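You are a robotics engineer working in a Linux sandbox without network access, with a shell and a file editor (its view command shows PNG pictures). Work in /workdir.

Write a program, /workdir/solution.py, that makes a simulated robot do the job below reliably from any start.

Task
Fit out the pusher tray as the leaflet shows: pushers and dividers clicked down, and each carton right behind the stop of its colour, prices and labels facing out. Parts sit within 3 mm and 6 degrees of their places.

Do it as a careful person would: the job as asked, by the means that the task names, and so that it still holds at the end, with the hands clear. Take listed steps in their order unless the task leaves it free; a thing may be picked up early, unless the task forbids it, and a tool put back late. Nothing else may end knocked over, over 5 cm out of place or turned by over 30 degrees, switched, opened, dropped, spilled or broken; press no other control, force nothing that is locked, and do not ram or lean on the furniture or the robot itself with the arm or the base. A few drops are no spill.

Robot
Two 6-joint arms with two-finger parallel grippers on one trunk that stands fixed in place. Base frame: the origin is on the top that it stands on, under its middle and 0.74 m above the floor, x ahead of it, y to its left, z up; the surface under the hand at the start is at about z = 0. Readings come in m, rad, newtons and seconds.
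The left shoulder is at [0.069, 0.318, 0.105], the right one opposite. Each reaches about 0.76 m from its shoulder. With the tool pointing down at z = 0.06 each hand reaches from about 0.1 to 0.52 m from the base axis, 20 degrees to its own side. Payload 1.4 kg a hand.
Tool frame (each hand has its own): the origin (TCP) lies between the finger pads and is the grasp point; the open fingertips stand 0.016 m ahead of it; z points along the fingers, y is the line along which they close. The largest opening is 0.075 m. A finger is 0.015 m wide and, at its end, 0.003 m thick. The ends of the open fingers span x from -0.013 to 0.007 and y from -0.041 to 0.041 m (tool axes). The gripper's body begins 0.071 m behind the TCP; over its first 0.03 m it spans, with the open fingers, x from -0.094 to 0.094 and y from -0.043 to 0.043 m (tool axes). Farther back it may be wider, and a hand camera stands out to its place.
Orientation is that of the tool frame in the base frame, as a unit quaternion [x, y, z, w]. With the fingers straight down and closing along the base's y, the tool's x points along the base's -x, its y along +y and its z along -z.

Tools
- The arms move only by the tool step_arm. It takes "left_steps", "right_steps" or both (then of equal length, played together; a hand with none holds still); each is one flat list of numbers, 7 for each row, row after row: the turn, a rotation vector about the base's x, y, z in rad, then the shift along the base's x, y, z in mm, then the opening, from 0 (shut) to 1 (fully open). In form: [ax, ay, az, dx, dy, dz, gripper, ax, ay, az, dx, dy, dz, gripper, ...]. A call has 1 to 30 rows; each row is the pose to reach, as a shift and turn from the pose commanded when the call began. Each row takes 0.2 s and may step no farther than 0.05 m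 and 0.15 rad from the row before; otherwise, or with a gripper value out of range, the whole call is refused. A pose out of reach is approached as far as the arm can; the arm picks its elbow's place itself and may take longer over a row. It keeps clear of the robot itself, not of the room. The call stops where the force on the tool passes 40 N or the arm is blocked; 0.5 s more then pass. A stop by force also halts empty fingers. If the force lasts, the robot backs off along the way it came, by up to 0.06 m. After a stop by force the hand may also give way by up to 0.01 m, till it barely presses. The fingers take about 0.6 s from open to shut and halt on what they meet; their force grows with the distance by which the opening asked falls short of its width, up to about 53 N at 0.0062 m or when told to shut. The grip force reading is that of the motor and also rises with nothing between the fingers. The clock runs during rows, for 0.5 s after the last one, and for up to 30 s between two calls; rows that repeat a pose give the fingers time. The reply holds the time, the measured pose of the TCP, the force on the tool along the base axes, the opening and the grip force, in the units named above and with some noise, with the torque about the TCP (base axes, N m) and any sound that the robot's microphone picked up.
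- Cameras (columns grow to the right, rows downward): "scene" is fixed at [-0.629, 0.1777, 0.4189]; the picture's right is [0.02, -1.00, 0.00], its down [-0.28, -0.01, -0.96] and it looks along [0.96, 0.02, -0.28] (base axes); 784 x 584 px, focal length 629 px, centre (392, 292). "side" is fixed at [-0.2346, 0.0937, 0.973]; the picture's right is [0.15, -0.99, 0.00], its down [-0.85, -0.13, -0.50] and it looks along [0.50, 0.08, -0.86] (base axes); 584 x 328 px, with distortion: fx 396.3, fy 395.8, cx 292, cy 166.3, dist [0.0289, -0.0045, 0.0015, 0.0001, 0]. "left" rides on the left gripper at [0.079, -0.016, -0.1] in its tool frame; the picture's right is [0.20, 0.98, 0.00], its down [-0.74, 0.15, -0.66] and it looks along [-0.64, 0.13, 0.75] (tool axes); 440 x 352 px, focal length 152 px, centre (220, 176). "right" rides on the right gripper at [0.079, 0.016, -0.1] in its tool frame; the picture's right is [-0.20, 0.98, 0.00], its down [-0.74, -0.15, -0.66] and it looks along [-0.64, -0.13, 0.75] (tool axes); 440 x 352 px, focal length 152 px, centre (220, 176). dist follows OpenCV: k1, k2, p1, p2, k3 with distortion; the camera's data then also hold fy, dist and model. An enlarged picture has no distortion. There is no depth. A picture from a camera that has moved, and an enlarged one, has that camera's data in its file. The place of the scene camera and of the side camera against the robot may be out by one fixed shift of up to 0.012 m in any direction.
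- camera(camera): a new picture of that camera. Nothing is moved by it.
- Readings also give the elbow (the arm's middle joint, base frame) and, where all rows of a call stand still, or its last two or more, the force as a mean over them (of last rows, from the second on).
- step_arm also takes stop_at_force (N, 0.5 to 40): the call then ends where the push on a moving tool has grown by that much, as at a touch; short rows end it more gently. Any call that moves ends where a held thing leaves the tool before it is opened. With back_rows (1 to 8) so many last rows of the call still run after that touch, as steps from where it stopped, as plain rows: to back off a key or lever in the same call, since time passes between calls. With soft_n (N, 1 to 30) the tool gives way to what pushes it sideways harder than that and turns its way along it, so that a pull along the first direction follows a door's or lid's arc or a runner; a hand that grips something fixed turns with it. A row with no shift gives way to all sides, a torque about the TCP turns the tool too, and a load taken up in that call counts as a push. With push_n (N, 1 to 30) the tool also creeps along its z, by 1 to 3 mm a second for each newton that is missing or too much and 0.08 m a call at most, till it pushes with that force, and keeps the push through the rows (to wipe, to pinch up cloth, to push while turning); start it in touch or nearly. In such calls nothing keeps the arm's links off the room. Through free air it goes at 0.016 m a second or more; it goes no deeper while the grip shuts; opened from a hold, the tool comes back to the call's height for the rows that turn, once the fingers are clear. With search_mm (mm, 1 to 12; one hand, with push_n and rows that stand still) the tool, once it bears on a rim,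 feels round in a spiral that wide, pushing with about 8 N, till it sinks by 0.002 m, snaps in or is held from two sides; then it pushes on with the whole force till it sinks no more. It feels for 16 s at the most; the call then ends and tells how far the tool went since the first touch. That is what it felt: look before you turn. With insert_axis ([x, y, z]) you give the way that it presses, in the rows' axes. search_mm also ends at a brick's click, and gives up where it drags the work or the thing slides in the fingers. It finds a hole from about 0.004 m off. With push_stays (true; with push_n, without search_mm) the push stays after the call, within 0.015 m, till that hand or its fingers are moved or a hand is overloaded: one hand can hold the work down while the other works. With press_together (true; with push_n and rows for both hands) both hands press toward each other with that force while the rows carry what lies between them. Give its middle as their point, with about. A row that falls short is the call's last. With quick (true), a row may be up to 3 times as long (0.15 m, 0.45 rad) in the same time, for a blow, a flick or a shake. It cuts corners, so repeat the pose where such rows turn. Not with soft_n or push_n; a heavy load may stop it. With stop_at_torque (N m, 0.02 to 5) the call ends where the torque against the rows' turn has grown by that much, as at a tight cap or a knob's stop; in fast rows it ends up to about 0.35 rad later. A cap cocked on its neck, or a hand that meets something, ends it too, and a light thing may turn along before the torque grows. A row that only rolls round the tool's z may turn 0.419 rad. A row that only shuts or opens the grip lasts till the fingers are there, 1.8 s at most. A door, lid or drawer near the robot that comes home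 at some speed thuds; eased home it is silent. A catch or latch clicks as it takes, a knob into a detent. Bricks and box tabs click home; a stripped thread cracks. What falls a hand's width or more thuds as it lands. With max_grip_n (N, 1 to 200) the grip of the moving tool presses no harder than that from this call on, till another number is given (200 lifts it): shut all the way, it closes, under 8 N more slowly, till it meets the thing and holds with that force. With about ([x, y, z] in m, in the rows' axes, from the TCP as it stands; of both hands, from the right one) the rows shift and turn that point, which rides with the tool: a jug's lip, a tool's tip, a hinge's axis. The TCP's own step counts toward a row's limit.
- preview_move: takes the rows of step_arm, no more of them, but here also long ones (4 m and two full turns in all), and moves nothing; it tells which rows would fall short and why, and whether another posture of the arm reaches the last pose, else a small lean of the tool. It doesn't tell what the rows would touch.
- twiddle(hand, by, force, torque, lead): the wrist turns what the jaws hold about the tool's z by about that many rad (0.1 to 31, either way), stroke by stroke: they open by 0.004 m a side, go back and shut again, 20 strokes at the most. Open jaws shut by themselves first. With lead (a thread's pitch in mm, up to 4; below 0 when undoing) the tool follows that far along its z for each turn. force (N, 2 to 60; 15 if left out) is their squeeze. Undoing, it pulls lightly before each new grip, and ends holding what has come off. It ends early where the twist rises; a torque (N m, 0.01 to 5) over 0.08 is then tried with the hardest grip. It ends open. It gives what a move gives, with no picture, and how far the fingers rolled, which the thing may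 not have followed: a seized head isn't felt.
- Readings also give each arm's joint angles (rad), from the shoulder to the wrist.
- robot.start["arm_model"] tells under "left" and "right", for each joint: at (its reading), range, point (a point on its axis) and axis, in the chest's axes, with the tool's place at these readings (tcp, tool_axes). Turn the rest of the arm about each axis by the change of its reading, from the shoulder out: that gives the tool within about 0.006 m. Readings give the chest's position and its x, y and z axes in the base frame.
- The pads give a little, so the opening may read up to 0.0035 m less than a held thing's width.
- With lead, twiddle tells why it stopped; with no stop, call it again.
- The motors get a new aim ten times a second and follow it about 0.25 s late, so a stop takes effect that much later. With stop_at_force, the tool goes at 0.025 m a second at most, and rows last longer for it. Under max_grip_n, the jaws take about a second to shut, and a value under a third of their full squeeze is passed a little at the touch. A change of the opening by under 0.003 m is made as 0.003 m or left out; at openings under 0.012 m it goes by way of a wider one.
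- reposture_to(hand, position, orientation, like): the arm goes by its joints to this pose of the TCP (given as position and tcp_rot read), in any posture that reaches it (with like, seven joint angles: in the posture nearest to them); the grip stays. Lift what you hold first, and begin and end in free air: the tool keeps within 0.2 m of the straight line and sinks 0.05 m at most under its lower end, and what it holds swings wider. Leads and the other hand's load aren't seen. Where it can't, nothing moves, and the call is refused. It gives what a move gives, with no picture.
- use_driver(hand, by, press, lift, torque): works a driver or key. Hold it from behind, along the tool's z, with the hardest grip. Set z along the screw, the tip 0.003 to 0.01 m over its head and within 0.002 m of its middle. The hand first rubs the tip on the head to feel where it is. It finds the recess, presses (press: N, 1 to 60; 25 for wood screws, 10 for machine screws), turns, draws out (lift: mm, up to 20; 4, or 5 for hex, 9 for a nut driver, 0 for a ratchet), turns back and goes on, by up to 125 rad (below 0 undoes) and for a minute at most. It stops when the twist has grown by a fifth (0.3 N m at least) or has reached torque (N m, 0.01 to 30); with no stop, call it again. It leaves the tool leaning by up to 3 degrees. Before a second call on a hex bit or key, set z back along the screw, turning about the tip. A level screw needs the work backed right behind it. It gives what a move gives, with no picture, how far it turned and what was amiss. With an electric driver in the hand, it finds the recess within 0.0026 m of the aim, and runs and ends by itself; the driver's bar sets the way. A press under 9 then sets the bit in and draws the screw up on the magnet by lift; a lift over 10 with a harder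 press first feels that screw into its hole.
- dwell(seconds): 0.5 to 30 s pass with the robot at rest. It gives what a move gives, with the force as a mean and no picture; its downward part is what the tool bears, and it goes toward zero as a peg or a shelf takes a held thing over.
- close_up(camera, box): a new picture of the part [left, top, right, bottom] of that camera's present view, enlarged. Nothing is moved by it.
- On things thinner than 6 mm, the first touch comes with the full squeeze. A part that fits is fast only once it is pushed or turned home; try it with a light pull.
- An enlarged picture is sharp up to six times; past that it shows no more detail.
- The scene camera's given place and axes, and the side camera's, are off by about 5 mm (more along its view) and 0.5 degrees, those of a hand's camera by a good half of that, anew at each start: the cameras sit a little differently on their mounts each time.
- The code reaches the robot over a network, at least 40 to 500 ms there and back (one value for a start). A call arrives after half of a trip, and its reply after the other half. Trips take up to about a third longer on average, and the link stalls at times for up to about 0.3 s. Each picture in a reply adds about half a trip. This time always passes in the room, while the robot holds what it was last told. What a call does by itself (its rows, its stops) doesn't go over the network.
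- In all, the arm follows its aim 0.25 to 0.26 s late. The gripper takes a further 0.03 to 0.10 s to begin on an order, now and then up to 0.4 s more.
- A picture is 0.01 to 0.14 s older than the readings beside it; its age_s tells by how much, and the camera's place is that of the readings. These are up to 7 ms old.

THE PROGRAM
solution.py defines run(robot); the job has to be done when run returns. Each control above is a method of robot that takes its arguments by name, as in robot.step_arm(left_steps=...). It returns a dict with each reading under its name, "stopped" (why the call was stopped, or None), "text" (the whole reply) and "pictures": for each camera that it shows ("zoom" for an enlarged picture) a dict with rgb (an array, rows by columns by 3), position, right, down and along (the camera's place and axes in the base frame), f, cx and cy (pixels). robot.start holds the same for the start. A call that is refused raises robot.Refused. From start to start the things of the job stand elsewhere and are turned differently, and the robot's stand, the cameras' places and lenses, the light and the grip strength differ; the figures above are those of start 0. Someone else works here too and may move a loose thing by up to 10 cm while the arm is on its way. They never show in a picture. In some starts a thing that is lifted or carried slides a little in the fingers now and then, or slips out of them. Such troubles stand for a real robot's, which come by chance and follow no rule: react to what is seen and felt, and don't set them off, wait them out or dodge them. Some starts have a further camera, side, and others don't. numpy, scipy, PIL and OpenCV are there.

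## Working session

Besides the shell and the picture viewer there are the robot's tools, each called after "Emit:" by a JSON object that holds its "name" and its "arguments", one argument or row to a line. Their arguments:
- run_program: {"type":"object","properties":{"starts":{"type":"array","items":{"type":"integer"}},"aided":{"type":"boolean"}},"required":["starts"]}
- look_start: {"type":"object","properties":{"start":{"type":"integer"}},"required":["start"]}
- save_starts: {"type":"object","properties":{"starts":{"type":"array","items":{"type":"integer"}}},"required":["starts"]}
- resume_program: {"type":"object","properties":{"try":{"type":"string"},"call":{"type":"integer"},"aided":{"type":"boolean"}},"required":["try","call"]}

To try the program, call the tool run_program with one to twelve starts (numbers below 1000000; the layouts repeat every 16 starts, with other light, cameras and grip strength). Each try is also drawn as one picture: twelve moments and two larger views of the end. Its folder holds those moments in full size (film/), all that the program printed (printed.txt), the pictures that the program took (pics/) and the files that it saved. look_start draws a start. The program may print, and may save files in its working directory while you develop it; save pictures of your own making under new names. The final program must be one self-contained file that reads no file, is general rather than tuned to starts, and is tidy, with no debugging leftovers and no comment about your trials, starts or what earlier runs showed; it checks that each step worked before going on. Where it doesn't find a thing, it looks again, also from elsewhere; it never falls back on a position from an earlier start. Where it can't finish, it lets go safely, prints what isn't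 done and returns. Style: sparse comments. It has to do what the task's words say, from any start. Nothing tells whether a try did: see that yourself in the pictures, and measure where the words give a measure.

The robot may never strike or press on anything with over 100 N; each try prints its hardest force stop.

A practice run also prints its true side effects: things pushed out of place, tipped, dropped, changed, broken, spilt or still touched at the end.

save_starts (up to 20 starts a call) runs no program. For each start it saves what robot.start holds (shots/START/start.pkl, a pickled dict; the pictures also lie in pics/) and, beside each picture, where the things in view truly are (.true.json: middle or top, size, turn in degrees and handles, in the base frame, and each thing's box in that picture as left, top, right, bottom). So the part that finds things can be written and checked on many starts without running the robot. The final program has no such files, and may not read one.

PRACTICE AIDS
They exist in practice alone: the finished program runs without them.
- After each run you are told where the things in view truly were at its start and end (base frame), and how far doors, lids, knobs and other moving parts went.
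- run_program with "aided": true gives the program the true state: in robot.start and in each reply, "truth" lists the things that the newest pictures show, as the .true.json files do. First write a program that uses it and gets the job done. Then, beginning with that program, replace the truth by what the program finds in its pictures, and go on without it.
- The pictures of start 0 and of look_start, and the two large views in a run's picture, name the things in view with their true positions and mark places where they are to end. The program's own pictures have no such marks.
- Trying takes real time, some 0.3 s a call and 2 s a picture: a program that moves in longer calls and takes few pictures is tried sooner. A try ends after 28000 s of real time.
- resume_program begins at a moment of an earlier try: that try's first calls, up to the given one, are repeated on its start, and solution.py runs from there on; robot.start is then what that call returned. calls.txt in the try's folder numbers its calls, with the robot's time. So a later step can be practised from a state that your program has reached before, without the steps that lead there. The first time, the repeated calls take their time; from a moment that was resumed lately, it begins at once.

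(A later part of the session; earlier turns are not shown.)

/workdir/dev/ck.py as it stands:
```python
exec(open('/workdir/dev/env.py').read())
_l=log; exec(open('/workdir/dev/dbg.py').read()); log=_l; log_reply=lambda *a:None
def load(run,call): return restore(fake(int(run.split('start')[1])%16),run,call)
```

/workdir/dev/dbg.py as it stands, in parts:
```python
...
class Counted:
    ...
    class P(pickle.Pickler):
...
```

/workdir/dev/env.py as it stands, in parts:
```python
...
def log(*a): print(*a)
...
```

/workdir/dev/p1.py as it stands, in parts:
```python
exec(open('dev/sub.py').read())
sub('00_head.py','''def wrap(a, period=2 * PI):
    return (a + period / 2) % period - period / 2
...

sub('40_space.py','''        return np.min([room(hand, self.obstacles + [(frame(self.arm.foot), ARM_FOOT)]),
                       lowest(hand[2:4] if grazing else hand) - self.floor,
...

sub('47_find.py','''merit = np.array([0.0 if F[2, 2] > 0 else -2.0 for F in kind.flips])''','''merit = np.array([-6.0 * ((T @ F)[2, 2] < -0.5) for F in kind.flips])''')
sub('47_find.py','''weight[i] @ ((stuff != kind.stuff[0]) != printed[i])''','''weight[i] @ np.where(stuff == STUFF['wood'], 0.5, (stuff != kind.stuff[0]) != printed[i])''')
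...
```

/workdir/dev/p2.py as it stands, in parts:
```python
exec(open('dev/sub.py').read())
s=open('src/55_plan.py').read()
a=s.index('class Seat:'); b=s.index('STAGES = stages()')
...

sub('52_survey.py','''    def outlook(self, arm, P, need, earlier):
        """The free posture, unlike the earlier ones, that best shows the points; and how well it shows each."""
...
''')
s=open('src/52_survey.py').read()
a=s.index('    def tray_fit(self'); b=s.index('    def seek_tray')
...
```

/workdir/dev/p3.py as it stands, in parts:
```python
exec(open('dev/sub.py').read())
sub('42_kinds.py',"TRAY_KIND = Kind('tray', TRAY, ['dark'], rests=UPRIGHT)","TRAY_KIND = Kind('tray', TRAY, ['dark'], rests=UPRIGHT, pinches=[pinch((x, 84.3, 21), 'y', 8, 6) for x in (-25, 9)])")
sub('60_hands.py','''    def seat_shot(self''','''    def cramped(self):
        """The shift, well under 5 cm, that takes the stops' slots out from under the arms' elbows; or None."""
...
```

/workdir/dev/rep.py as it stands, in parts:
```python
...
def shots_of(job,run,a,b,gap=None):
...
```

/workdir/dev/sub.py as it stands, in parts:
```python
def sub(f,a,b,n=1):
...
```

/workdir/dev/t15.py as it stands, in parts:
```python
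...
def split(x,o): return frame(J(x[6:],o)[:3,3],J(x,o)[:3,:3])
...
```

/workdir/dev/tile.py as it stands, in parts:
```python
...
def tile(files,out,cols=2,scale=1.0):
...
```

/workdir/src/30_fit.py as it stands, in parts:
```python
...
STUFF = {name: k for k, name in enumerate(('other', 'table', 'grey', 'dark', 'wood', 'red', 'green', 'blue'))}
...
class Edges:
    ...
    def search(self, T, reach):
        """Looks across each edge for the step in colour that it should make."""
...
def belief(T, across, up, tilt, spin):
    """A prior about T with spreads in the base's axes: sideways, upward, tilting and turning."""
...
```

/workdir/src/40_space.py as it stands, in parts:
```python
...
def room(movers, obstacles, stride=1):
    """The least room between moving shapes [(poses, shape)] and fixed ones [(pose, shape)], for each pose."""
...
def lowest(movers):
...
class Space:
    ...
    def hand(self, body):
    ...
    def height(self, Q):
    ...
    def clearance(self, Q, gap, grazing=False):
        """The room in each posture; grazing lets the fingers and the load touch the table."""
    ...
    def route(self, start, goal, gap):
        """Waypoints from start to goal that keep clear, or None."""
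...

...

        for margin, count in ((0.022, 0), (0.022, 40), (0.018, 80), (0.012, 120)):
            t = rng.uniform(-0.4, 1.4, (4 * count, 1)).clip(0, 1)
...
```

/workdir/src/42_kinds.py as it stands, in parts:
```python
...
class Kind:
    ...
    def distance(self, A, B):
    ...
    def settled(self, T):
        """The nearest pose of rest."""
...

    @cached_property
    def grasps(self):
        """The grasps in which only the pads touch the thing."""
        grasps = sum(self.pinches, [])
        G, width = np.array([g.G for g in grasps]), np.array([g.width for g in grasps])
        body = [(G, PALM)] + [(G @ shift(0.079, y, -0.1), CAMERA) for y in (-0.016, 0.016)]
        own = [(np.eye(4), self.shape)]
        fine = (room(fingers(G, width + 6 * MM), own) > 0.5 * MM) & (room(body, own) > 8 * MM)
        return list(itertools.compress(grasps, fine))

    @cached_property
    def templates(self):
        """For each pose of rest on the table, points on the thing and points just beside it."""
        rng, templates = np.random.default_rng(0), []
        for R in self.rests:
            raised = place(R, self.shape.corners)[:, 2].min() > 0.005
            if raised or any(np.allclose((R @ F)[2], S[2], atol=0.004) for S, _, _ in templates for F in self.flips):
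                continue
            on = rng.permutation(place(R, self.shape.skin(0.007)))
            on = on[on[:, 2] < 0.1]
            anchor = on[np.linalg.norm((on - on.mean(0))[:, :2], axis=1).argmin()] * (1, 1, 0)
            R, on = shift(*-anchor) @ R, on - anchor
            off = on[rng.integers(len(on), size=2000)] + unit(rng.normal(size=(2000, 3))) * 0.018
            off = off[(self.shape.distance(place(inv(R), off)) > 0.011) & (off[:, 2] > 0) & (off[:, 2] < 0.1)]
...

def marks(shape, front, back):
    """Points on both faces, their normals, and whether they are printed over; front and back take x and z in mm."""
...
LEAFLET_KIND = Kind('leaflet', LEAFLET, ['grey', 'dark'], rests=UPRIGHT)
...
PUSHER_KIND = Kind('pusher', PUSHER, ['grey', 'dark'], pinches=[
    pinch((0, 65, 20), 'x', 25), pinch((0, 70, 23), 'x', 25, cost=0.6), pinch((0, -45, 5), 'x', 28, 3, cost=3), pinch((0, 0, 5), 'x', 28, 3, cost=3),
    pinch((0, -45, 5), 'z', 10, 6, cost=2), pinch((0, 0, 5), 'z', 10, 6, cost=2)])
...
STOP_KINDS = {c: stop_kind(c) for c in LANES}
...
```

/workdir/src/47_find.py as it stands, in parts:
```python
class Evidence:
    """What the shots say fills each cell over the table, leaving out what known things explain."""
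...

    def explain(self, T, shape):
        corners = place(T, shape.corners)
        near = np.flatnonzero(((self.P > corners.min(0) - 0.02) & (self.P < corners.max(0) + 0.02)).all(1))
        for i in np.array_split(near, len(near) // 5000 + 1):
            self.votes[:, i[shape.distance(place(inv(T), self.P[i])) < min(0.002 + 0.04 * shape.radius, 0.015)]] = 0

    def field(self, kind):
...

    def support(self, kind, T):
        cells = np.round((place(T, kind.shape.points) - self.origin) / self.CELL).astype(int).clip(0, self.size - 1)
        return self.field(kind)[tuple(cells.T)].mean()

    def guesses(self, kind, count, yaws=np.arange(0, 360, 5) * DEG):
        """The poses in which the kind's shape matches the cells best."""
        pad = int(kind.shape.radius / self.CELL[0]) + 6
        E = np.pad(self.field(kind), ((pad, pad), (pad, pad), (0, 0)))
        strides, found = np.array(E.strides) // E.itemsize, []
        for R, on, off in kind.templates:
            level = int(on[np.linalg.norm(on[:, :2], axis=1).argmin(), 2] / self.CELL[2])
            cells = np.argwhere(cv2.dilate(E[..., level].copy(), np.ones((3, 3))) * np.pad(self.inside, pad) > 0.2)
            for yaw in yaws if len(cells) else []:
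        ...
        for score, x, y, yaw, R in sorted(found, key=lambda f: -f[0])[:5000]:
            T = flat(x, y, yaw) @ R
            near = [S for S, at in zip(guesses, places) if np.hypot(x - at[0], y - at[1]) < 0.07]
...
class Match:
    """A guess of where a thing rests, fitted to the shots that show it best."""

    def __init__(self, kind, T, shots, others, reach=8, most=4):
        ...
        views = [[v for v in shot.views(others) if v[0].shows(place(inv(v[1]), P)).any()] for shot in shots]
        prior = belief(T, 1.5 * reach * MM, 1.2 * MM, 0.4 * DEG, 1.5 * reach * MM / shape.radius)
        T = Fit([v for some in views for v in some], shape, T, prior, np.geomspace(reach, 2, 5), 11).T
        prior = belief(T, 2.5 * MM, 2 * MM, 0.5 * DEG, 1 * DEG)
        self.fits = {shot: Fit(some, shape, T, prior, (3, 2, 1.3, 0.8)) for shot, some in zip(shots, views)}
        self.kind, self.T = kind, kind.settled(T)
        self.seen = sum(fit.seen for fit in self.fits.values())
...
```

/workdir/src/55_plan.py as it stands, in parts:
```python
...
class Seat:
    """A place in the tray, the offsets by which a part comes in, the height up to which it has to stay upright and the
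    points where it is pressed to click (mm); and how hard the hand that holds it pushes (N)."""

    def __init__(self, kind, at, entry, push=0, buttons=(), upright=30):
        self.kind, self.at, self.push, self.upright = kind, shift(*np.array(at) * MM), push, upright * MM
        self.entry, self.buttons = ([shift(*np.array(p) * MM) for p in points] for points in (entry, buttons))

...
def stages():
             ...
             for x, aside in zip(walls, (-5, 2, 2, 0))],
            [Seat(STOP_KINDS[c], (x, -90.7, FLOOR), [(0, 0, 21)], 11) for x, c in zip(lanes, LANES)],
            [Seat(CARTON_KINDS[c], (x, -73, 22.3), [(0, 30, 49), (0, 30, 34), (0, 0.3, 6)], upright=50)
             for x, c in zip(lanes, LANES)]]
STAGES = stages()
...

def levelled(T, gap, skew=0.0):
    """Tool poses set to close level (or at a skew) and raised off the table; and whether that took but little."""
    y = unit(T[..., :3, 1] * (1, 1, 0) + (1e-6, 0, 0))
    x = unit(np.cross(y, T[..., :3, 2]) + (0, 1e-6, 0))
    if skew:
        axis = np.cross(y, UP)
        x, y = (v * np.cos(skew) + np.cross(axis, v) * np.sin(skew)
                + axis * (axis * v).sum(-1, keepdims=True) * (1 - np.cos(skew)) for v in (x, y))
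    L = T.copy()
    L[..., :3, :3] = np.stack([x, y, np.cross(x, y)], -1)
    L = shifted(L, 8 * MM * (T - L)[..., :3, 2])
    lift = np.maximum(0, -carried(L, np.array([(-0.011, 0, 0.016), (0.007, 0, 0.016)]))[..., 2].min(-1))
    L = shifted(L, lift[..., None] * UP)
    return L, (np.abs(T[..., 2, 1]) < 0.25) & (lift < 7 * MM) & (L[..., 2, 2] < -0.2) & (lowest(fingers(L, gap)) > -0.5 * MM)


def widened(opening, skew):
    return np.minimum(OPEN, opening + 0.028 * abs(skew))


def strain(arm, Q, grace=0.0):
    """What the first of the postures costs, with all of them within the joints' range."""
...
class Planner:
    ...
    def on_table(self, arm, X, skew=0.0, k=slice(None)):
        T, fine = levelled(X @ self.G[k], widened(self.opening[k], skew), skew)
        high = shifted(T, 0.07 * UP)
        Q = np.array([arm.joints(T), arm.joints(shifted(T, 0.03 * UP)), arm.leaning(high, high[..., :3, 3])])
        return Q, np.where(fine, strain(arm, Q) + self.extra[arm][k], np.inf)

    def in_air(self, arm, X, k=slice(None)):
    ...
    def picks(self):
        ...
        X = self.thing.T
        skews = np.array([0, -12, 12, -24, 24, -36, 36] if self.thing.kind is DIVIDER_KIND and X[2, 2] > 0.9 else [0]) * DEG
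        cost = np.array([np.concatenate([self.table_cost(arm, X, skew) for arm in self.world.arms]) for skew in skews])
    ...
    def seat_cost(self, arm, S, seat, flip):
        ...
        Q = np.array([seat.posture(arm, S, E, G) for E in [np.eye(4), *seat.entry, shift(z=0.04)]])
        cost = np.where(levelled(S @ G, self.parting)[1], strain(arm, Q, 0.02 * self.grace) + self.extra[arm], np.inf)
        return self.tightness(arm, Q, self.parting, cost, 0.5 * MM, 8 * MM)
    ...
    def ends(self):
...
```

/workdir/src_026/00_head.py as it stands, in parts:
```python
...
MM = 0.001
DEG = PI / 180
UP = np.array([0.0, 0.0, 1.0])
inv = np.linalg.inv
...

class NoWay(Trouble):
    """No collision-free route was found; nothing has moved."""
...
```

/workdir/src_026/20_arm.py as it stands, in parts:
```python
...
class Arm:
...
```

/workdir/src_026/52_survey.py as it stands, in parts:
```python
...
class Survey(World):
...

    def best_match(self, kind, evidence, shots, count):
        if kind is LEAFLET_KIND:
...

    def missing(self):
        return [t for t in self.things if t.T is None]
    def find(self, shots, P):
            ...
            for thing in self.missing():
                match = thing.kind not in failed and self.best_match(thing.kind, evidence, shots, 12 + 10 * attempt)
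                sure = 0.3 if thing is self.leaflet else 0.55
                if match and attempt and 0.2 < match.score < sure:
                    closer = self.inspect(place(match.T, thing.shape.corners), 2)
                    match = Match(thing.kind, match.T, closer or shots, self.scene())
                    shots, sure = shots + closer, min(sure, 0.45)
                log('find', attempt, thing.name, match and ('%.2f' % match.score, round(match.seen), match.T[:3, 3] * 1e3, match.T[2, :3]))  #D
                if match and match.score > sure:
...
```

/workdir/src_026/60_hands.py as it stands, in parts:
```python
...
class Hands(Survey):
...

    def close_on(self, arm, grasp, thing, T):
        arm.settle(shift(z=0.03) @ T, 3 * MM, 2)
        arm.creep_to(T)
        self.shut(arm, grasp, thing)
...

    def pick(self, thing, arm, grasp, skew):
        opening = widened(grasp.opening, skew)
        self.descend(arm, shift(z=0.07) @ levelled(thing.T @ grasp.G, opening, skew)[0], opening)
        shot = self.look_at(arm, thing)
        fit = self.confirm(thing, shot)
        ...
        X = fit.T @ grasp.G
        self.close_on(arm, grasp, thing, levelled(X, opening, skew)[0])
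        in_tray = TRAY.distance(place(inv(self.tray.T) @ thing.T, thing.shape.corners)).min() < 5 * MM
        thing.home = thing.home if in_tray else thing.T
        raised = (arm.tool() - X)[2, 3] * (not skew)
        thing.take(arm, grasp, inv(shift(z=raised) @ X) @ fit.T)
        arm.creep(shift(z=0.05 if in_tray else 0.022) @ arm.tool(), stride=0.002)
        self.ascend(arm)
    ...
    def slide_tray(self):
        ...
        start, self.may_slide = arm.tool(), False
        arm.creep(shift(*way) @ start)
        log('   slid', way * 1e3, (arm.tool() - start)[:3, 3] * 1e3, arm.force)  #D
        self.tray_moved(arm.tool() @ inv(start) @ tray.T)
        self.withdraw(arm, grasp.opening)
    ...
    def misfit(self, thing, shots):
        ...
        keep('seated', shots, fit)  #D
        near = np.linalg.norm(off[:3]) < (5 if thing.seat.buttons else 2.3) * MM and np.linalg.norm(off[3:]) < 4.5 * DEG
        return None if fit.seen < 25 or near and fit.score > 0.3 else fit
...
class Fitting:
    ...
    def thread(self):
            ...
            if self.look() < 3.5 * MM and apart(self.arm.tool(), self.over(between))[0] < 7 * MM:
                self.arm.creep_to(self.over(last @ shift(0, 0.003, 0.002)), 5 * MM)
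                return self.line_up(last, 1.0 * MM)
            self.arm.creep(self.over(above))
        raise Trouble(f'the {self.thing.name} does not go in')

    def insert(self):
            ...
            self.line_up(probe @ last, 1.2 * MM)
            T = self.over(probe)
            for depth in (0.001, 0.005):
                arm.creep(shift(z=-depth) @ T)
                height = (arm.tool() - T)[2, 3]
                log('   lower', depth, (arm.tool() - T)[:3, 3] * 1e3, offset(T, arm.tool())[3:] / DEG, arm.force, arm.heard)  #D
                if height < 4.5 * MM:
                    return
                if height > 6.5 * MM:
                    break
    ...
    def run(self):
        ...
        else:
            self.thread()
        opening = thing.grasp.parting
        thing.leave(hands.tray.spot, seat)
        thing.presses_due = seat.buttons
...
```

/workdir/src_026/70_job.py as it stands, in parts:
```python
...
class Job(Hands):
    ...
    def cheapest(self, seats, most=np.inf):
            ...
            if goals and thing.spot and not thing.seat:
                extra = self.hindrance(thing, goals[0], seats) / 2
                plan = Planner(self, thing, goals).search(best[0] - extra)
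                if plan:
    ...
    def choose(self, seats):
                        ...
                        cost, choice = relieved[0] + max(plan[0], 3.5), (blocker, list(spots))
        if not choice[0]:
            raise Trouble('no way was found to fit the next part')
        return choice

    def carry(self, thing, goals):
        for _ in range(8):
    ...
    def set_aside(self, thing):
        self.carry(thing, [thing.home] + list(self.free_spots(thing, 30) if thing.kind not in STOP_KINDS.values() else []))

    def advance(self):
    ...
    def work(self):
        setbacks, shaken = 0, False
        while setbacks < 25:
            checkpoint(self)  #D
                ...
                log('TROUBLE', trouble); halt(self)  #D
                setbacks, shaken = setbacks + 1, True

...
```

```bash
cd /workdir && python3 - <<'E'
import json,glob
for f in sorted(glob.glob('runs/*/truth.jsonl')):
    S=[]
    for l in open(f):
        c,T=json.loads(l)
        for t in T:
            if 'tray' in t['name']:
                k=(tuple(t['centre']),t['yaw'],t.get('tilt'))
                if not S or S[-1][1]!=k: S.append((c,k))
    if len(S)>1: print(f,S[:3],S[-1],len(S))
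E
grep -n -B22 -A14 TROUBLE runs/026_start52/log.txt | cut -c1-190
```

```text
runs/019_start32/truth.jsonl [(4, ((0.368, 0.171, 0.013), -138.0, 0)), (417, ((0.331, 0.165, 0.013), -139.0, 0))] (417, ((0.331, 0.165, 0.013), -139.0, 0)) 2
runs/019_start34/truth.jsonl [(4, ((0.421, 0.23, 0.013), -138.0, 0)), (416, ((0.42, 0.233, 0.013), -137.0, 0)), (433, ((0.418, 0.235, 0.013), -136.0, 0))] (433, ((0.418, 0.235, 0.013), -136.0, 0)) 3
runs/021_start34/truth.jsonl [(4, ((0.421, 0.23, 0.013), -138.0, 0)), (198, ((0.42, 0.23, 0.013), -138.0, 0))] (198, ((0.42, 0.23, 0.013), -138.0, 0)) 2
runs/023_start36/truth.jsonl [(4, ((0.443, 0.204, 0.013), -138.0, 0)), (624, ((0.444, 0.204, 0.013), -138.0, 0))] (624, ((0.444, 0.204, 0.013), -138.0, 0)) 2
160- 634 c341    grip 0.67 140 [-0.2  0.5  0.5 -0.1  0.  -0. ] gap 2.1
161- 643 c343    settle 1 [-1.1 -0.6 -1.7 -0.2  0.1  0.1] 1.1
162- 644 c345    tray left 0.71 360 [ 0.3  0.2 -1.  -0.1 -0.2 -0.1]
163- 644 c345    grip 0.70 139 [-0.1  0.1  0.6 -0.2 -0.1 -0.1] gap 2.1
164- 654 c347    creep [-1.8  0.8 -2. ] [-0.1  0.2 -0. ] lag [-1.8  0.8 -2. ] [-0.4 -0.2 -0.8]
165- 659 c348    settle 0 [ 1.  -0.2 -0.7 -0.   0.2 -0.2] 1.4
166- 661 c351    tray left 0.72 548 [ 0.1  0.7 -0.7 -0.  -0.1  0.1]
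167- 661 c351    grip 0.79 155 [ 0.1  0.   0.4 -0.  -0.1 -0.2] gap 2.1
168- 671 c353    settle 1 [-0.8  0.2 -0.1  0.1 -0.1  0. ] 0.7
169- 675 c354    lower 0.001 [-0.6 -0.   1.4] [-0.1 -0.3  0.1] [-1.9  1.3  2.2] set()
170- 677 c355    bear 9.0 [-0.9  1.1 -1.2] [-0.   0.2 -0.1  0.4 -0.2  0.2] [-1.5  0.9  5. ] set()
171- 678 c356    bear 13.5 [-1.3  1.9 -1.7] [ 0.   0.1  0.1  0.3 -0.3  0.2] [ 1.1 -0.7 10.5] set()
172- 680 c357    bear 18.0 [-2.7  2.6 -2.8] [ 0.1  0.3  0.   0.8 -0.3  0.3] [ 0.3 -0.3 13.9] set()
173- 682 c358    bear 22.5 [-3.   3.  -4.2] [-0.   0.4  0.2  0.6 -0.6  0.3] [ 2.6 -1.1 17.4] {'snap'}
174- 692 c363 CK
175- 692 c363 STEP divider [668.2 273.7   0. ] 2.9 l[0,6,40 w3 t45] 0
176- 696 c367    confirm divider 0.71 139 [-0.1  0.5 -1.   0.1 -0.3 -0.1]
177- 697 c367    review divider 0.80 64 1.0
178- 697 c367    review divider 0.61 26 1.7
179- 700 c368    settle 0 [ 2.9 -0.2  3.1 -0.  -0.  -0.4] 1.7
180- 703 c369    creep [-1.5 -0.7 -9.3] [ 0.5  0.7 -0.6] lag [-1.5 -0.7 -9.3] [-2.5  0.1 -1.7]
181- 704 c370    creep [-0.8  0.5 -7.9] [ 0.4  0.5 -0.5] lag [ -1.6   0.1 -13.5] [7.5 1.  0.5]
182: 704 c370 TROUBLE something is in the way of the left hand
183- 704 c370 CK
184- 707 c371 STEP divider [668.2 273.7   0. ] 2.9 l[0,31,40 w3 t45] 0
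185- 710 c375    confirm divider 0.75 111 [-0.7  1.3 -1.4  0.2 -0.   0.1]
186- 710 c375    review divider 0.87 113 2.0
187- 710 c375    review divider 0.65 30 2.2
188- 716 c377    settle 1 [-2.5  0.2 -2.9 -0.  -0.3  0.3] 1.6
189- 720 c378    creep [2.1 0.6 3.5] [-0.3 -0.8  0.6] lag [2.1 0.6 3.5] [-4.7 -0.9 -1. ]
190- 721 c379    creep [-0.1  0.3  5.8] [-0.2 -0.2  0.1] lag [1.2 0.7 7.9] [-1.8  0.3 -0.8]
191- 722 c380    creep [1.1 0.6 4.6] [-0.2 -0.3  0.2] lag [ 2.4  1.2 10.2] [-4.7 -1.1 -0.5]
192- 723 c381    shut gap 2.1 [-4.5 -0.9  0.4]
193- 733 c385    grip 0.46 119 [ 3.3 -0.9  1.7  0.5 -0.1 -0.2] gap 2.1
194- 733 c385 CK
195- 733 c385 STEP divider held 1.2 l[-1,32,41 w3 t45] 0
196- 739 c389    tray left 0.72 445 [ 0.8  0.4 -1.1 -0.2  0.1 -0.2]
```

```bash
cd /workdir && cat > dev/t48.py <<'E'
exec(open('/workdir/dev/rep.py').read())
np.set_printoptions(precision=2)
job=load('026_start41',1098); L,R=job.arms; t=L.load
print(L.q,L.aim,R.q,job.rest_posture(R))
sp=job.space(L); print('clear now',sp.clearance(L.aim[None],L.gap)*1e3,'height',sp.height(L.aim[None])*1e3)
plan=Planner(job,t,job.free(STAGES[3])).search(); _,((arm,g,X,seat),),_=plan
f=Fitting(job,t,seat,X); T=f.over(shift(z=.025)@seat.entry[0]); rungs=job.ladder(L,T,L.gap)
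print(len(rungs),sp.clearance(np.array(rungs),L.gap)*1e3,sp.height(np.array(rungs))*1e3); print(rungs[-1])
Q=np.linspace(L.aim,rungs[-1],8); print(sp.clearance(Q,L.gap)*1e3,sp.height(Q)*1e3)
for fl in (.1,0): sp.floor=fl; print(sp.route(L.aim,rungs[-1],L.gap))
for o in job.things: 
    if o is not t and o.T is not None: print(o.name,room(sp.hand(L.body(Q,L.gap)),[(o.T,o.shape)])*1e3) if room(sp.hand(L.body(Q,L.gap)),[(o.T,o.shape)]).min()<.03 else 0
E
python3 dev/t48.py; tail -12 runs/026_start41/log.txt | cut -c1-200
```

```text
[-0.2   0.14  1.42  1.46  1.36 -0.88] [-0.2   0.14  1.41  1.47  1.36 -0.87] [-0.99 -0.61  1.96  1.41  1.56 -0.01] [-1.   -0.62  1.95  1.42  1.57  0.  ]
clear now [7.13] height [103.52]
1 [8.18] [96.12]
[-0.26  0.23  1.34  1.47  1.35 -0.92]
[7.13 7.13 7.27 7.36 7.56 7.75 8.   8.18] [103.52 102.59 101.62 100.6   99.54  98.45  97.31  96.12]
[array([-0.26,  0.23,  1.34,  1.47,  1.35, -0.92])]
None
red carton [7.13 7.13 7.27 7.36 7.56 7.75 8.   8.31]
blue carton [9.01 9.06 9.06 9.   8.88 8.69 8.47 8.18]
2670 c1088 CK
2670 c1088 STEP green carton [359.7 242.1  23.5] 0.7 l[2,0,85 w30 t15] 0
2677 c1091    confirm green carton 0.83 59 [-0.5 -0.5 -1.9 -0.1  0.1 -0.3]
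2677 c1091    review stop holder 0.64 120 4.4
2681 c1092    settle 0 [-0.4 -0.9 -0.6 -0.9  0.7 -0. ] 1.0
2685 c1093    creep [-0.9  0.4 -0.9] [-0.6  0.6 -0.1] lag [-0.9  0.4 -0.9] [-0.3  0.4 -0.4]
2689 c1094    shut gap 29.2 [-0.7  0.8  0.2]
2703 c1098    grip 0.48 98 [ 1.4  0.  -0.2 -0.3 -0.2  0. ] gap 29.2
2703 c1098 CK
2703 c1098 STEP green carton held 0.2 l[4,-0,84 w30 t15] 0
2704 c1098 TROUBLE no free way for the left arm
2704 c1098 END 451 MB 126 s cpu
```

```bash
cd /workdir && python3 - <<'E'
exec(open('dev/sub.py').read())
# route fallback
sub('40_space.py','''((0.022, 0), (0.022, 40), (0.018, 80), (0.012, 120)):''','''((0.022, 0), (0.022, 40), (0.018, 80), (0.012, 120), (np.clip(ends.min() - MM, 0.004, 0.008), 0)):''')
# kinds
s=open('src/42_kinds.py').read()
a=s.index('    @cached_property\n    def templates'); b=s.index('def marks(')
s=s[:a]+'''    @cached_property
    def probes(self):
        """Points on the thing and points just beside it."""
        rng = np.random.default_rng(0)
        on = rng.permutation(self.shape.skin(0.007))
        off = on[rng.integers(len(on), size=3000)] + unit(rng.normal(size=(3000, 3))) * 0.018
        return on, off[self.shape.distance(off) > 0.011]

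    @cached_property
    def templates(self):
        """Each pose of rest on the table with the probes in it, one of which is over the origin."""
        templates = []
        for R in self.rests:
            raised = place(R, self.shape.corners)[:, 2].min() > 0.005
            if raised or any(np.allclose((R @ F)[2], S[2], atol=0.004) for S, _, _ in templates for F in self.flips):
                continue
            on, off = (P[np.abs(P[:, 2] - 0.049) < 0.05] for P in (place(R, P) for P in self.probes))
            anchor = on[np.linalg.norm((on[:110] - on.mean(0))[:, :2], axis=1).argmin()] * (1, 1, 0)
            templates.append((shift(*-anchor) @ R, on[:110] - anchor, off[:70] - anchor))
        return templates


'''+s[b:]
s=s.replace('''    @cached_property
    def grasps(self):''','''    def at_rest(self, T, within=MM):
        return self.distance(self.settled(T), T) < within

    @cached_property
    def grasps(self):''')
open('src/42_kinds.py','w').write(s)
# find
sub('47_find.py','''    def explain(self, T, shape):
        corners = place(T, shape.corners)
        near = np.flatnonzero(((self.P > corners.min(0) - 0.02) & (self.P < corners.max(0) + 0.02)).all(1))
        for i in np.array_split(near, len(near) // 5000 + 1):
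            self.votes[:, i[shape.distance(place(inv(T), self.P[i])) < min(0.002 + 0.04 * shape.radius, 0.015)]] = 0
''','''    def explain(self, T, shape):
        corners, votes = place(T, shape.corners), self.votes[:STUFF['red']] if shape in (TRAY, HOLDER) else self.votes
        near = np.flatnonzero(((self.P > corners.min(0) - 0.02) & (self.P < corners.max(0) + 0.02)).all(1))
        for i in np.array_split(near, len(near) // 5000 + 1):
            votes[:, i[shape.distance(place(inv(T), self.P[i])) < min(0.002 + 0.04 * shape.radius, 0.015)]] = 0
''')
sub('47_find.py','''    def support(self, kind, T):
        cells = np.round((place(T, kind.shape.points) - self.origin) / self.CELL).astype(int).clip(0, self.size - 1)
        return self.field(kind)[tuple(cells.T)].mean()

    def guesses(self, kind, count, yaws=np.arange(0, 360, 5) * DEG):
        """The poses in which the kind's shape matches the cells best."""
        pad = int(kind.shape.radius / self.CELL[0]) + 6
        E = np.pad(self.field(kind), ((pad, pad), (pad, pad), (0, 0)))
''','''    def support(self, E, kind, poses):
        """How well the shape in these poses matches a field."""
        on, off = (E[(*np.moveaxis(np.round((carried(poses, P[:150]) - self.origin) / self.CELL).astype(int)
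                                   .clip(0, self.size - 1), -1, 0),)] for P in kind.probes)
        return on.mean(-1) - np.maximum(1.1 * off, 0.15 * off).mean(-1) + 40 * lowest([(poses, kind.shape)]).clip(None, 0)

    def askew(self, kind, count):
        """The best poses at any height and slant, as of a thing that has fallen on others."""
        E, rng, found = self.field(kind), np.random.default_rng(count), []
        for T in [T for level in (0, 2, 4, 7) for T in self.guesses(kind, 5, level=level)]:
            middle, mean, spread = place(T, kind.shape.middle), np.zeros(6), np.r_[[0.01] * 3, 0.3, 0.3, 0.15]
            for _ in range(8):
                D = rng.normal(mean, spread, (300, 6))
                X = np.tile(T, (len(D), 1, 1))
                X[:, :3] = Rotation.from_rotvec(D[:, 3:]).as_matrix() @ shifted(T, -middle)[:3]
                X = shifted(X, middle + D[:, :3])
                score = self.support(E, kind, X)
                best = D[np.argsort(-score)[:30]]
                mean, spread = best.mean(0), 1.15 * best.std(0)
            found.append((score.max(), X[score.argmax()]))
        return [T for _, T in sorted(found, key=lambda f: -f[0])[:count]]

    def guesses(self, kind, count, yaws=np.arange(0, 360, 5) * DEG, level=0):
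        """The poses of rest, so many cells over the table, in which the kind's shape matches the cells best."""
        pad = int(kind.shape.radius / self.CELL[0]) + 6
        E = np.pad(self.field(kind)[..., level:], ((pad, pad), (pad, pad), (0, level)))
''')
sub('47_find.py','''            level = int(on[np.linalg.norm(on[:, :2], axis=1).argmin(), 2] / self.CELL[2])
            cells = np.argwhere(cv2.dilate(E[..., level].copy(),''','''            layer = int(on[np.linalg.norm(on[:, :2], axis=1).argmin(), 2] / self.CELL[2])
            cells = np.argwhere(cv2.dilate(E[..., layer].copy(),''')
sub('47_find.py','T = flat(x, y, yaw) @ R','T = flat(x, y, yaw, level * self.CELL[2]) @ R')
sub('47_find.py','''    """A guess of where a thing rests, fitted to the shots that show it best."""
''','''    """A guess of where a thing rests, fitted to the shots that show it best. One that is askew may rise and tilt."""
''')
sub('47_find.py','''        prior = belief(T, 1.5 * reach * MM, 1.2 * MM, 0.4 * DEG, 1.5 * reach * MM / shape.radius)
''','''        level, across = kind.at_rest(T), 1.5 * reach * MM
        up, tilt = (1.2 * MM, 0.4 * DEG) if level else (across, 0.02 * reach)
        prior = belief(T, across, up, tilt, across / shape.radius)
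''')
sub('47_find.py','self.kind, self.T = kind, kind.settled(T)','self.kind, self.T = kind, kind.settled(T) if level or kind.at_rest(T, 4 * MM) else T')
# survey
s=open('src/52_survey.py').read()
a=s.index('    def best_match('); b=s.index('    def missing(')
s=s[:a]+'''    def best_match(self, kind, evidence, shots, count, fallen):
        def guesses():
            if kind in STOP_KINDS.values() and self.holder.spot:
                pockets = np.array([self.holder.T @ shift(x, 0, 0.012) for x in POCKETS])
                yield pockets[evidence.support(evidence.field(kind), kind, pockets).argmax()]
            if kind is LEAFLET_KIND:
                yield from evidence.guesses(kind, 10, yaw_of(self.tray.T) + np.arange(-20, 21, 2.5) * DEG)
            else:
                yield from evidence.guesses(kind, count)
            if fallen:
                yield from evidence.askew(kind, count // 2)

        best = None
        for T in guesses():
            match = Match(kind, T, shots, self.scene(), 14 if kind is LEAFLET_KIND else 8)
            if self.vacant(kind, match.T) and (best is None or match.score > best.score):
                best = match
                if best.score > 0.64:
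                    break
        rng = np.random.default_rng(count)
        for k in range(30 if best and fallen and best.score < 0.64 else 1 if best else 0):
            T = best.T @ nudge(rng.normal(size=6) * np.repeat((0.003, 0.003 / kind.shape.radius), 3) * (k > 0))
            best = max(best, Match(kind, T, shots, self.scene(), 4), key=lambda match: match.score)
        return best

'''+s[b:]
open('src/52_survey.py','w').write(s)
sub('52_survey.py','''                match = thing.kind not in failed and self.best_match(thing.kind, evidence, shots, 12 + 10 * attempt)
''','''                fallen = thing.last is not None
                match = thing.kind not in failed and self.best_match(thing.kind, evidence, shots, 12 + 10 * attempt, fallen)
''')
sub('52_survey.py','''                    match = Match(thing.kind, match.T, closer or shots, self.scene())
                    shots, sure = shots + closer, min(sure, 0.45)
''','''                    match = Match(thing.kind, match.T, closer or shots, self.scene())
                    shots, sure = shots + closer, min(sure, 0.45) if attempt > fallen else sure
''')
# plan
sub('55_plan.py','''    """A place in the tray, the offsets by which a part comes in, the height up to which it has to stay upright and the
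    points where it is pressed to click (mm); and how hard the hand that holds it pushes (N)."""

    def __init__(self, kind, at, entry, push=0, buttons=(), upright=30):
        self.kind, self.at, self.push, self.upright = kind, shift(*np.array(at) * MM), push, upright * MM
''','''    """A place in the tray, the offsets by which a part comes in, the points where it is pressed to click, the height up
    to which it has to stay upright and how far off it may look (mm); and how hard the hand that holds it pushes (N)."""

    def __init__(self, kind, at, entry, push=0, buttons=(), upright=30, play=5):
        self.kind, self.at, self.push = kind, shift(*np.array(at) * MM), push
        self.upright, self.play = upright * MM, play * MM
''')
sub('55_plan.py','[(0, 0, 21)], 11)','[(0, 0, 21)], 11, play=3.5)')
sub('55_plan.py','(0, 0.3, 6)], upright=50)','(0, 2.5, 6)], upright=50, play=2.9)')
s=open('src/55_plan.py').read()
a=s.index('def levelled('); b=s.index('def widened(')
s=s[:a]+'''def levelled(T, gap, skew=0.0):
    """Tool poses raised off the table and, unless they slant much, set to close level (or at a skew); the direction
    from which each is approached; and whether it can be used."""
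    slanted = np.abs(T[..., 2, 1:2]) > 0.25
    y = unit(T[..., :3, 1] * np.where(slanted, 1, (1, 1, 0)) + (1e-6, 0, 0))
    x = unit(np.cross(y, T[..., :3, 2]) + (0, 1e-6, 0))
    way = unit(UP - y * y[..., 2:])
    if skew:
        axis = np.cross(y, UP)
        x, y = (v * np.cos(skew) + np.cross(axis, v) * np.sin(skew)
                + axis * (axis * v).sum(-1, keepdims=True) * (1 - np.cos(skew)) for v in (x, y))
    L = T.copy()
    L[..., :3, :3] = np.stack([x, y, np.cross(x, y)], -1)
    L = shifted(L, 8 * MM * (T - L)[..., :3, 2])
    lift = np.maximum(0, -carried(L, np.array([(-0.011, 0, 0.016), (0.007, 0, 0.016)]))[..., 2].min(-1))
    L = shifted(L, lift[..., None] * UP)
    return L, way, (lift < 7 * MM) & (L[..., 2, 2] < -0.2) & (lowest(fingers(L, gap)) > -0.5 * MM)


'''+s[b:]
open('src/55_plan.py','w').write(s)
sub('55_plan.py','''        T, fine = levelled(X @ self.G[k], widened(self.opening[k], skew), skew)
        high = shifted(T, 0.07 * UP)
        Q = np.array([arm.joints(T), arm.joints(shifted(T, 0.03 * UP)), arm.leaning(high, high[..., :3, 3])])
        return Q, np.where(fine, strain(arm, Q) + self.extra[arm][k], np.inf)
''','''        T, way, fine = levelled(X @ self.G[k], widened(self.opening[k], skew), skew)
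        low, near, high = (shifted(T, d) for d in (0.003 * way, 0.03 * way, 0.03 * way + 0.04 * UP))
        Q = np.array([arm.joints(low), arm.joints(near), arm.leaning(high, high[..., :3, 3])])
        return Q, np.where(fine, strain(arm, Q) + self.extra[arm][k] + 4 * (1 - way[..., 2]), np.inf)
''')
sub('55_plan.py','levelled(S @ G, self.parting)[1]','levelled(S @ G, self.parting)[2]')
sub('55_plan.py','and X[2, 2] > 0.9 else','and X[2, 2] > 0.98 else')
# hands
sub('60_hands.py','''    def close_on(self, arm, grasp, thing, T):
        arm.settle(shift(z=0.03) @ T, 3 * MM, 2)
''','''    def close_on(self, arm, grasp, thing, T, way=UP):
        arm.settle(shifted(T, 0.03 * way), 3 * MM, 2)
''')
sub('60_hands.py','''        self.descend(arm, shift(z=0.07) @ levelled(thing.T @ grasp.G, opening, skew)[0], opening)
''','''        T, way, _ = levelled(thing.T @ grasp.G, opening, skew)
        self.descend(arm, shifted(T, 0.03 * way + 0.04 * UP), opening)
''')
sub('60_hands.py','''        self.close_on(arm, grasp, thing, levelled(X, opening, skew)[0])
        in_tray = TRAY.distance(place(inv(self.tray.T) @ thing.T, thing.shape.corners)).min() < 5 * MM
        thing.home = thing.home if in_tray else thing.T
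''','''        self.close_on(arm, grasp, thing, levelled(X, opening, skew)[0], way)
        free = thing.kind.at_rest(thing.T) and not self.on_tray(thing)
        thing.home = thing.T if free else thing.home
''')
sub('60_hands.py','shift(z=0.05 if in_tray else 0.022)','shift(z=0.022 if free else 0.05)')
sub('60_hands.py','''    def pick(self, thing''','''    def on_tray(self, thing):
        return TRAY.distance(place(inv(self.tray.T) @ thing.T, thing.shape.points)).min() < 3 * MM

    def pick(self, thing''')
sub('60_hands.py','''        arm.creep(shift(*way) @ start)
        log('   slid', way * 1e3, (arm.tool() - start)[:3, 3] * 1e3, arm.force)  #D
''','''        for pull in np.arange(0, 20, 1.5):
            arm.creep(shift(*way) @ start, arm.give(pull * unit(way)))
            log('   slid', pull, way * 1e3, (arm.tool() - start)[:3, 3] * 1e3, offset(start, arm.tool())[3:] / DEG, arm.force)  #D
            if (way - (arm.tool() - start)[:3, 3]) @ unit(way) < 5 * MM:
                break
        arm.relax()
''')
sub('60_hands.py','''< (5 if thing.seat.buttons else 2.3) * MM and np.linalg.norm(off[3:]) < 4.5 * DEG''','''< thing.seat.play and np.linalg.norm(off[3:]) < 5.3 * DEG''')
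sub('60_hands.py','''                self.arm.creep_to(self.over(last @ shift(0, 0.003, 0.002)), 5 * MM)
                return self.line_up(last, 1.0 * MM)
            self.arm.creep(self.over(above))
        raise Trouble(f'the {self.thing.name} does not go in')
''','''                self.arm.creep_to(self.over(last @ shift(0, 0.001, 0.002)), 5 * MM)
                return self.line_up(last, 1.3 * MM)
            self.arm.creep(self.over(above))
        raise Trouble(f'the {self.thing.name} does not go in')

    def snug(self):
        """Lowers a carton almost to the floor and brings its foot up against the stop."""
        arm, aim = self.arm, np.array([0, 2.5, 2]) * MM
        for k in range(4):
            arm.creep(self.over(shift(*aim)))
            if k:
                self.look()
            foot = offset(self.S, self.thing.T)[:3]
            log('   snug', aim * 1e3, offset(self.S, self.thing.T) * U, arm.force)  #D
            if k and foot[1] < 0.4 * MM:
                return
            aim += ((0, -1.8 * MM, 1.5 * MM) - foot) * (0.5, 1, 0.6)
''')
sub('60_hands.py','''            self.thread()
''','''            self.thread()
            self.snug()
''')
sub('60_hands.py','''            T = self.over(probe)
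            for depth in (0.001, 0.005):
                arm.creep(shift(z=-depth) @ T)
                height = (arm.tool() - T)[2, 3]
                log('   lower', depth,''','''            T, rim = self.over(probe), last[2, 3] - 7 * MM
            for z in [z * MM for z in (6, -1, -5) if z * MM < rim - 5 * MM]:
                arm.creep(shift(z=z) @ T)
                height = (arm.tool() - T)[2, 3]
                log('   lower', z,''')
sub('60_hands.py','if height > 6.5 * MM:','if height > rim - 2.5 * MM:')
# job
sub('70_job.py','''                extra = self.hindrance(thing, goals[0], seats) / 2
''','''                in_the_way = self.on_tray(thing) or not thing.kind.at_rest(thing.T)
                extra = self.hindrance(thing, goals[0], seats) / 2 - 25 * in_the_way
''')
sub('70_job.py','''        if not choice[0]:
            raise Trouble('no way was found to fit the next part')
''','''        if not choice[0]:
            for thing in wanted:
                thing.leave(None)
            raise Stuck('no way was found to fit the next part')
''')
sub('70_job.py','''        self.carry(thing, [thing.home] + list(self.free_spots(thing, 30) if thing.kind not in STOP_KINDS.values() else []))
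''','''        rest = thing.kind.rests[-1] if thing.kind in STOP_KINDS.values() else np.eye(4)
        self.carry(thing, [thing.home] * (thing.home is not None) + list(self.free_spots(thing, 30) @ rest))
''')
sub('70_job.py','''setbacks, shaken = setbacks + 1, True''','''setbacks, shaken = setbacks + (8 if isinstance(trouble, Stuck) else 1), True''')
sub('70_job.py','while setbacks < 25:','while setbacks < 30:')
sub('00_head.py','''class NoWay(''','''class Stuck(Trouble):
    """No part can be moved as things are believed to stand."""


class NoWay(''')
E
cat src/70_job.py | sed -n 1,30p; python3 - <<'E'
exec(open('/workdir/dev/env.py').read())
np.set_printoptions(precision=3,suppress=True)
for R in STOP_KINDS['red'].rests: print(R[2])
E
```

```text
# ---------------------------------------------------------------- the job

class Job(Hands):
    def free(self, seats):
        return [seat for seat in seats if not any(t.seat is seat for t in self.things)]

    def hindrance(self, thing, seat, seats):
        """How hard the seats of other kinds are to get at with this one filled."""
        spot, total = thing.spot, 0.0
        thing.spot, thing.seat = self.tray.spot, seat
        for other in seats:
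            if other.kind is not thing.kind:
                later = next(t for t in self.things if t.kind is other.kind)
                total += min(Planner(self, later, [other]).ends[1].min(), 30)
        thing.spot, thing.seat = spot, None
        return total

    def cheapest(self, seats, most=np.inf):
        """The cost of the best plan for one of the seats, its thing and the seats open to that."""
        best = most, None, None
        for thing in self.things:
            goals = [seat for seat in seats if seat.kind is thing.kind]
            if goals and thing.spot and not thing.seat:
                in_the_way = self.on_tray(thing) or not thing.kind.at_rest(thing.T)
                extra = self.hindrance(thing, goals[0], seats) / 2 - 25 * in_the_way
                plan = Planner(self, thing, goals).search(best[0] - extra)
                if plan:
                    best = plan[0] + extra, thing, goals
        return best

[0.    0.    1.    0.012]
[0.    1.    0.    0.002]
[-0.    -1.     0.     0.002]
```

```bash
cd /workdir && cat >> dev/dbg.py <<'E'
DROPS = {}
def dropping(thing, when):
    todo = DROPS.get(int(os.getcwd().split('start')[-1].split('_')[0]), []) if 'start' in os.getcwd() else []
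    for d in todo:
        if d[0] in thing.name and d[1] == when:
            todo.remove(d); return True
def drop(arm):
    log('DROP', arm.load.name, arm.load.T[:3, 3] * 1e3); arm.send([arm.aim] * 4, arm.load.grasp.opening); raise Trouble('dropped on purpose')
_pick, _fit = Hands.pick, Fitting.run
def pick2(s, thing, arm, *a):
    _pick(s, thing, arm, *a)
    if dropping(thing, 'lift'): drop(arm)
def fit2(s):
    if dropping(s.thing, 'seat'):
        s.hands.descend(s.arm, shift(0.012, 0.01, 0.07) @ s.over(s.seat.entry[-1])); drop(s.arm)
    _fit(s)
Hands.pick, Fitting.run = pick2, fit2
E
cat > dev/t46.py <<'E'
exec(open('/workdir/dev/rep.py').read())
import time
np.set_printoptions(precision=2)
for r,c in (('026_start37',235),('026_start48',337)):
    job=load(r,c)
    for a in job.arms:
        if a.load: lost=a.load; a.load.leave(None)
    shots=shots_of(job,r,c,c+(31 if c==235 else 15),OPEN)
    P=job.area(); P=P[cdist(P[:,:2],[place(lost.last,lost.shape.middle)[:2]]).min(1)<.13]
    ev=Evidence(shots,job.scene()+job.bounds[:1],P); t=time.time()
    A=ev.askew(PUSHER_KIND,6); print(time.time()-t)
    for T in A:
        t=time.time(); m=Match(PUSHER_KIND,T,shots,job.scene()); print(place(T,PUSHER.middle)*1e3,T[2,:3],'%.2f'%m.score,place(m.T,PUSHER.middle)*1e3,m.T[2,:3],'%.2f s'%(time.time()-t))
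    m=job.best_match(PUSHER_KIND,ev,shots,12,True); print(m.score,m.T[:3,3])
E
python3 dev/t46.py; cat dev/t35.py | head -30
```

```text
1.2315850257873535
[375.73 -47.23  23.75] [-1.    0.05  0.06] 0.73 [378.88 -46.86  17.16] [-1.    0.04  0.  ] 0.12 s
[378.87 -47.82  22.95] [-1.    0.06  0.08] 0.73 [378.91 -46.8   17.16] [-1.    0.04  0.  ] 0.12 s
[376.23 -46.87  22.89] [-1.    0.07  0.04] 0.73 [378.87 -46.86  17.16] [-1.    0.04  0.  ] 0.12 s
[375.77 -46.81  23.  ] [-0.99  0.04  0.16] 0.73 [378.88 -46.78  17.16] [-1.    0.04  0.  ] 0.11 s
[376.56 -48.    23.72] [-0.98  0.    0.2 ] 0.73 [378.87 -46.8   17.16] [-1.    0.04  0.  ] 0.12 s
[373.92 -44.46  28.24] [-0.91 -0.    0.41] 0.71 [378.59 -47.14  17.16] [-1.    0.04  0.  ] 0.15 s
0.7330936746446323 [ 0.38 -0.01  0.02]
0.888453483581543
[ 155.98 -144.07   36.75] [ 0.03 -0.01  1.  ] 0.67 [ 155.49 -144.99   35.  ] [0. 0. 1.] 0.08 s
[ 155.32 -143.61   36.24] [0.04 0.   1.  ] 0.67 [ 155.51 -144.99   35.  ] [0. 0. 1.] 0.08 s
[ 155.71 -142.26   36.77] [ 0.07 -0.01  1.  ] 0.68 [ 155.51 -144.99   35.  ] [0. 0. 1.] 0.08 s
[ 156.13 -144.46   37.22] [ 0.04 -0.01  1.  ] 0.67 [ 155.51 -144.97   35.  ] [0. 0. 1.] 0.08 s
[ 153.31 -145.17   38.03] [-0.01 -0.03  1.  ] 0.67 [ 155.48 -144.99   35.  ] [0. 0. 1.] 0.08 s
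[ 154.47 -145.17   38.65] [-0.02 -0.04  1.  ] 0.67 [ 155.47 -144.99   35.  ] [0. 0. 1.] 0.08 s
0.6634728809333058 [ 0.16 -0.14  0.  ]
__name__='x'; src=open('/workdir/dev/t30.py').read().replace('w=World(fake(s))','w=Job(fake(s))'); exec(src)
for s in map(int,sys.argv[1:]):
    w=truth_world(s); t0=time.time(); print('==',s,end='')
    way=w.elbow_room()
    if way is not None:
        p=Planner(w,w.tray,[]); i=p.picks[0].argmin(); print(' slide',way*1e3,p.picks[0][i],show([(*p.holds[i],0,0)]),end=''); w.tray_moved(shift(*way)@w.tray.T)
    for seats in STAGES:
        while w.free(seats):
            try: t,g=w.choose(w.free(seats))
            except Trouble: print('  STUCK',[x.kind.name for x in w.free(seats)],end=';'); break
            c,steps,sk=Planner(w,t,g).search(); print(' ',t.name[0]+t.name.split()[-1][0],'%.1f'%c,'skew%.0f'%(sk/DEG) if sk else '',show(steps) if c>3 and len(steps)>1 or c>5 else steps[0][0].side[0],end=';')
            if isinstance(steps[-1][3],Seat): t.leave(w.tray.spot,steps[-1][3])
            else: t.leave(Spot(steps[-1][2])); print('MOVED',end='')
    print(' %.0fs'%(time.time()-t0),flush=True)
```

```bash
cd /workdir && cat > dev/t49.py <<'E'
exec(open('/workdir/dev/rep.py').read())
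import time
def log(*a): pass
for r in sys.argv[1:]:
    c=sorted(int(f[:-4]) for f in os.listdir(f'/workdir/runs/{r}/ck'))[1]
    job=load(r,c); old={t:t.T for t in job.things}
    shots=[s for s in shots_of(job,r,1,c,OPEN) if len(s.pictures)==3]
    for t in job.things[1:]: t.spot=None; t.last=None
    job.inspect=lambda *a,**k:[]; job.sightings=[s for s in job.sightings if s.spot is job.tray.spot]; t0=time.time()
    job.find(shots,job.area())
    print(r,len(shots),'%.0fs'%(time.time()-t0),[t.name if t.T is None else round(1e3*min(t.kind.distance(t.T,T) for o,T in old.items() if o.kind is t.kind and T is not None),1) for t in job.things if old[t] is not None])
E
python3 dev/t49.py 026_start37 026_start41 026_start47 & python3 dev/t49.py 026_start48 026_start52; python3 dev/t35.py 3 15; wait
```

```text
026_start48 24 50s [np.float64(0.1), np.float64(0.4), np.float64(0.2), np.float64(0.3), np.float64(0.4), np.float64(0.0), 'green stop', np.float64(0.4), np.float64(0.2), np.float64(0.2), np.float64(0.2), np.float64(0.2), np.float64(0.1), np.float64(0.1), np.float64(0.2)]
026_start52 24 26s [np.float64(0.9), np.float64(26.4), np.float64(2.2), np.float64(1.7), np.float64(0.5), np.float64(0.6), np.float64(60.9), np.float64(2.4), np.float64(1.3), np.float64(0.7), np.float64(0.7), np.float64(0.6), np.float64(1.4), np.float64(1.3), np.float64(1.3), np.float64(0.9)]
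026_start37 24 27s [np.float64(0.5), np.float64(0.4), np.float64(1.2), np.float64(0.5), np.float64(0.6), np.float64(0.4), np.float64(0.7), np.float64(0.8), np.float64(0.8), np.float64(0.4), np.float64(0.4), np.float64(0.4), np.float64(0.7), np.float64(0.8), np.float64(0.8), np.float64(0.8)]
026_start41 24 27s [np.float64(1.0), np.float64(24.3), np.float64(1.2), np.float64(0.4), np.float64(0.9), np.float64(0.3), np.float64(1.3), np.float64(74.0), np.float64(1.2), np.float64(0.7), np.float64(0.4), np.float64(0.8), np.float64(1.0), np.float64(1.0), np.float64(0.6), np.float64(1.4)]
026_start47 21 24s [np.float64(0.5), np.float64(47.4), np.float64(0.7), np.float64(0.3), np.float64(0.5), np.float64(0.8), np.float64(1.2), np.float64(1.8), np.float64(1.2), np.float64(0.3), np.float64(0.3), np.float64(0.3), np.float64(0.3), np.float64(0.4), np.float64(0.2), np.float64(0.6)]
== 3  pp 0.9  l;  pp 2.6  r;  pp 5.2  l[0,67,28 w25 t15]table l[0,63,28 w25 t15];  dd 1.0  l;  dd 2.6  l;  dd 3.2 skew24 l;  dd 9.7  l[11,3,26 w52 t90]air r[0,27,42 w3 t15];  bs 0.5  l;  gs 0.7  l;  rs 1.4  l;  gc 0.0  l;  bc 0.2  l;  rc 3.3  r[-0,0,85 w30 t0]table l[-0,0,56 w30 t0]; 20s
== 15 slide [38.  0.  0.] 4.000355602329364e-12 l[-25,84,31 w8 t0]  pp 1.2  l;  pp 0.9  l;  pp 3.9  r[0,65,28 w25 t0]table l[0,65,28 w25 t0];  dd 1.0  l;  dd 1.0  l;  dd 1.3  l;  dd 1.3  l;  bs 0.9  l;  rs 1.4  l;  gs 1.6  l;  rc 0.3  l;  gc 0.3  l;  bc 0.6  l; 6s
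```

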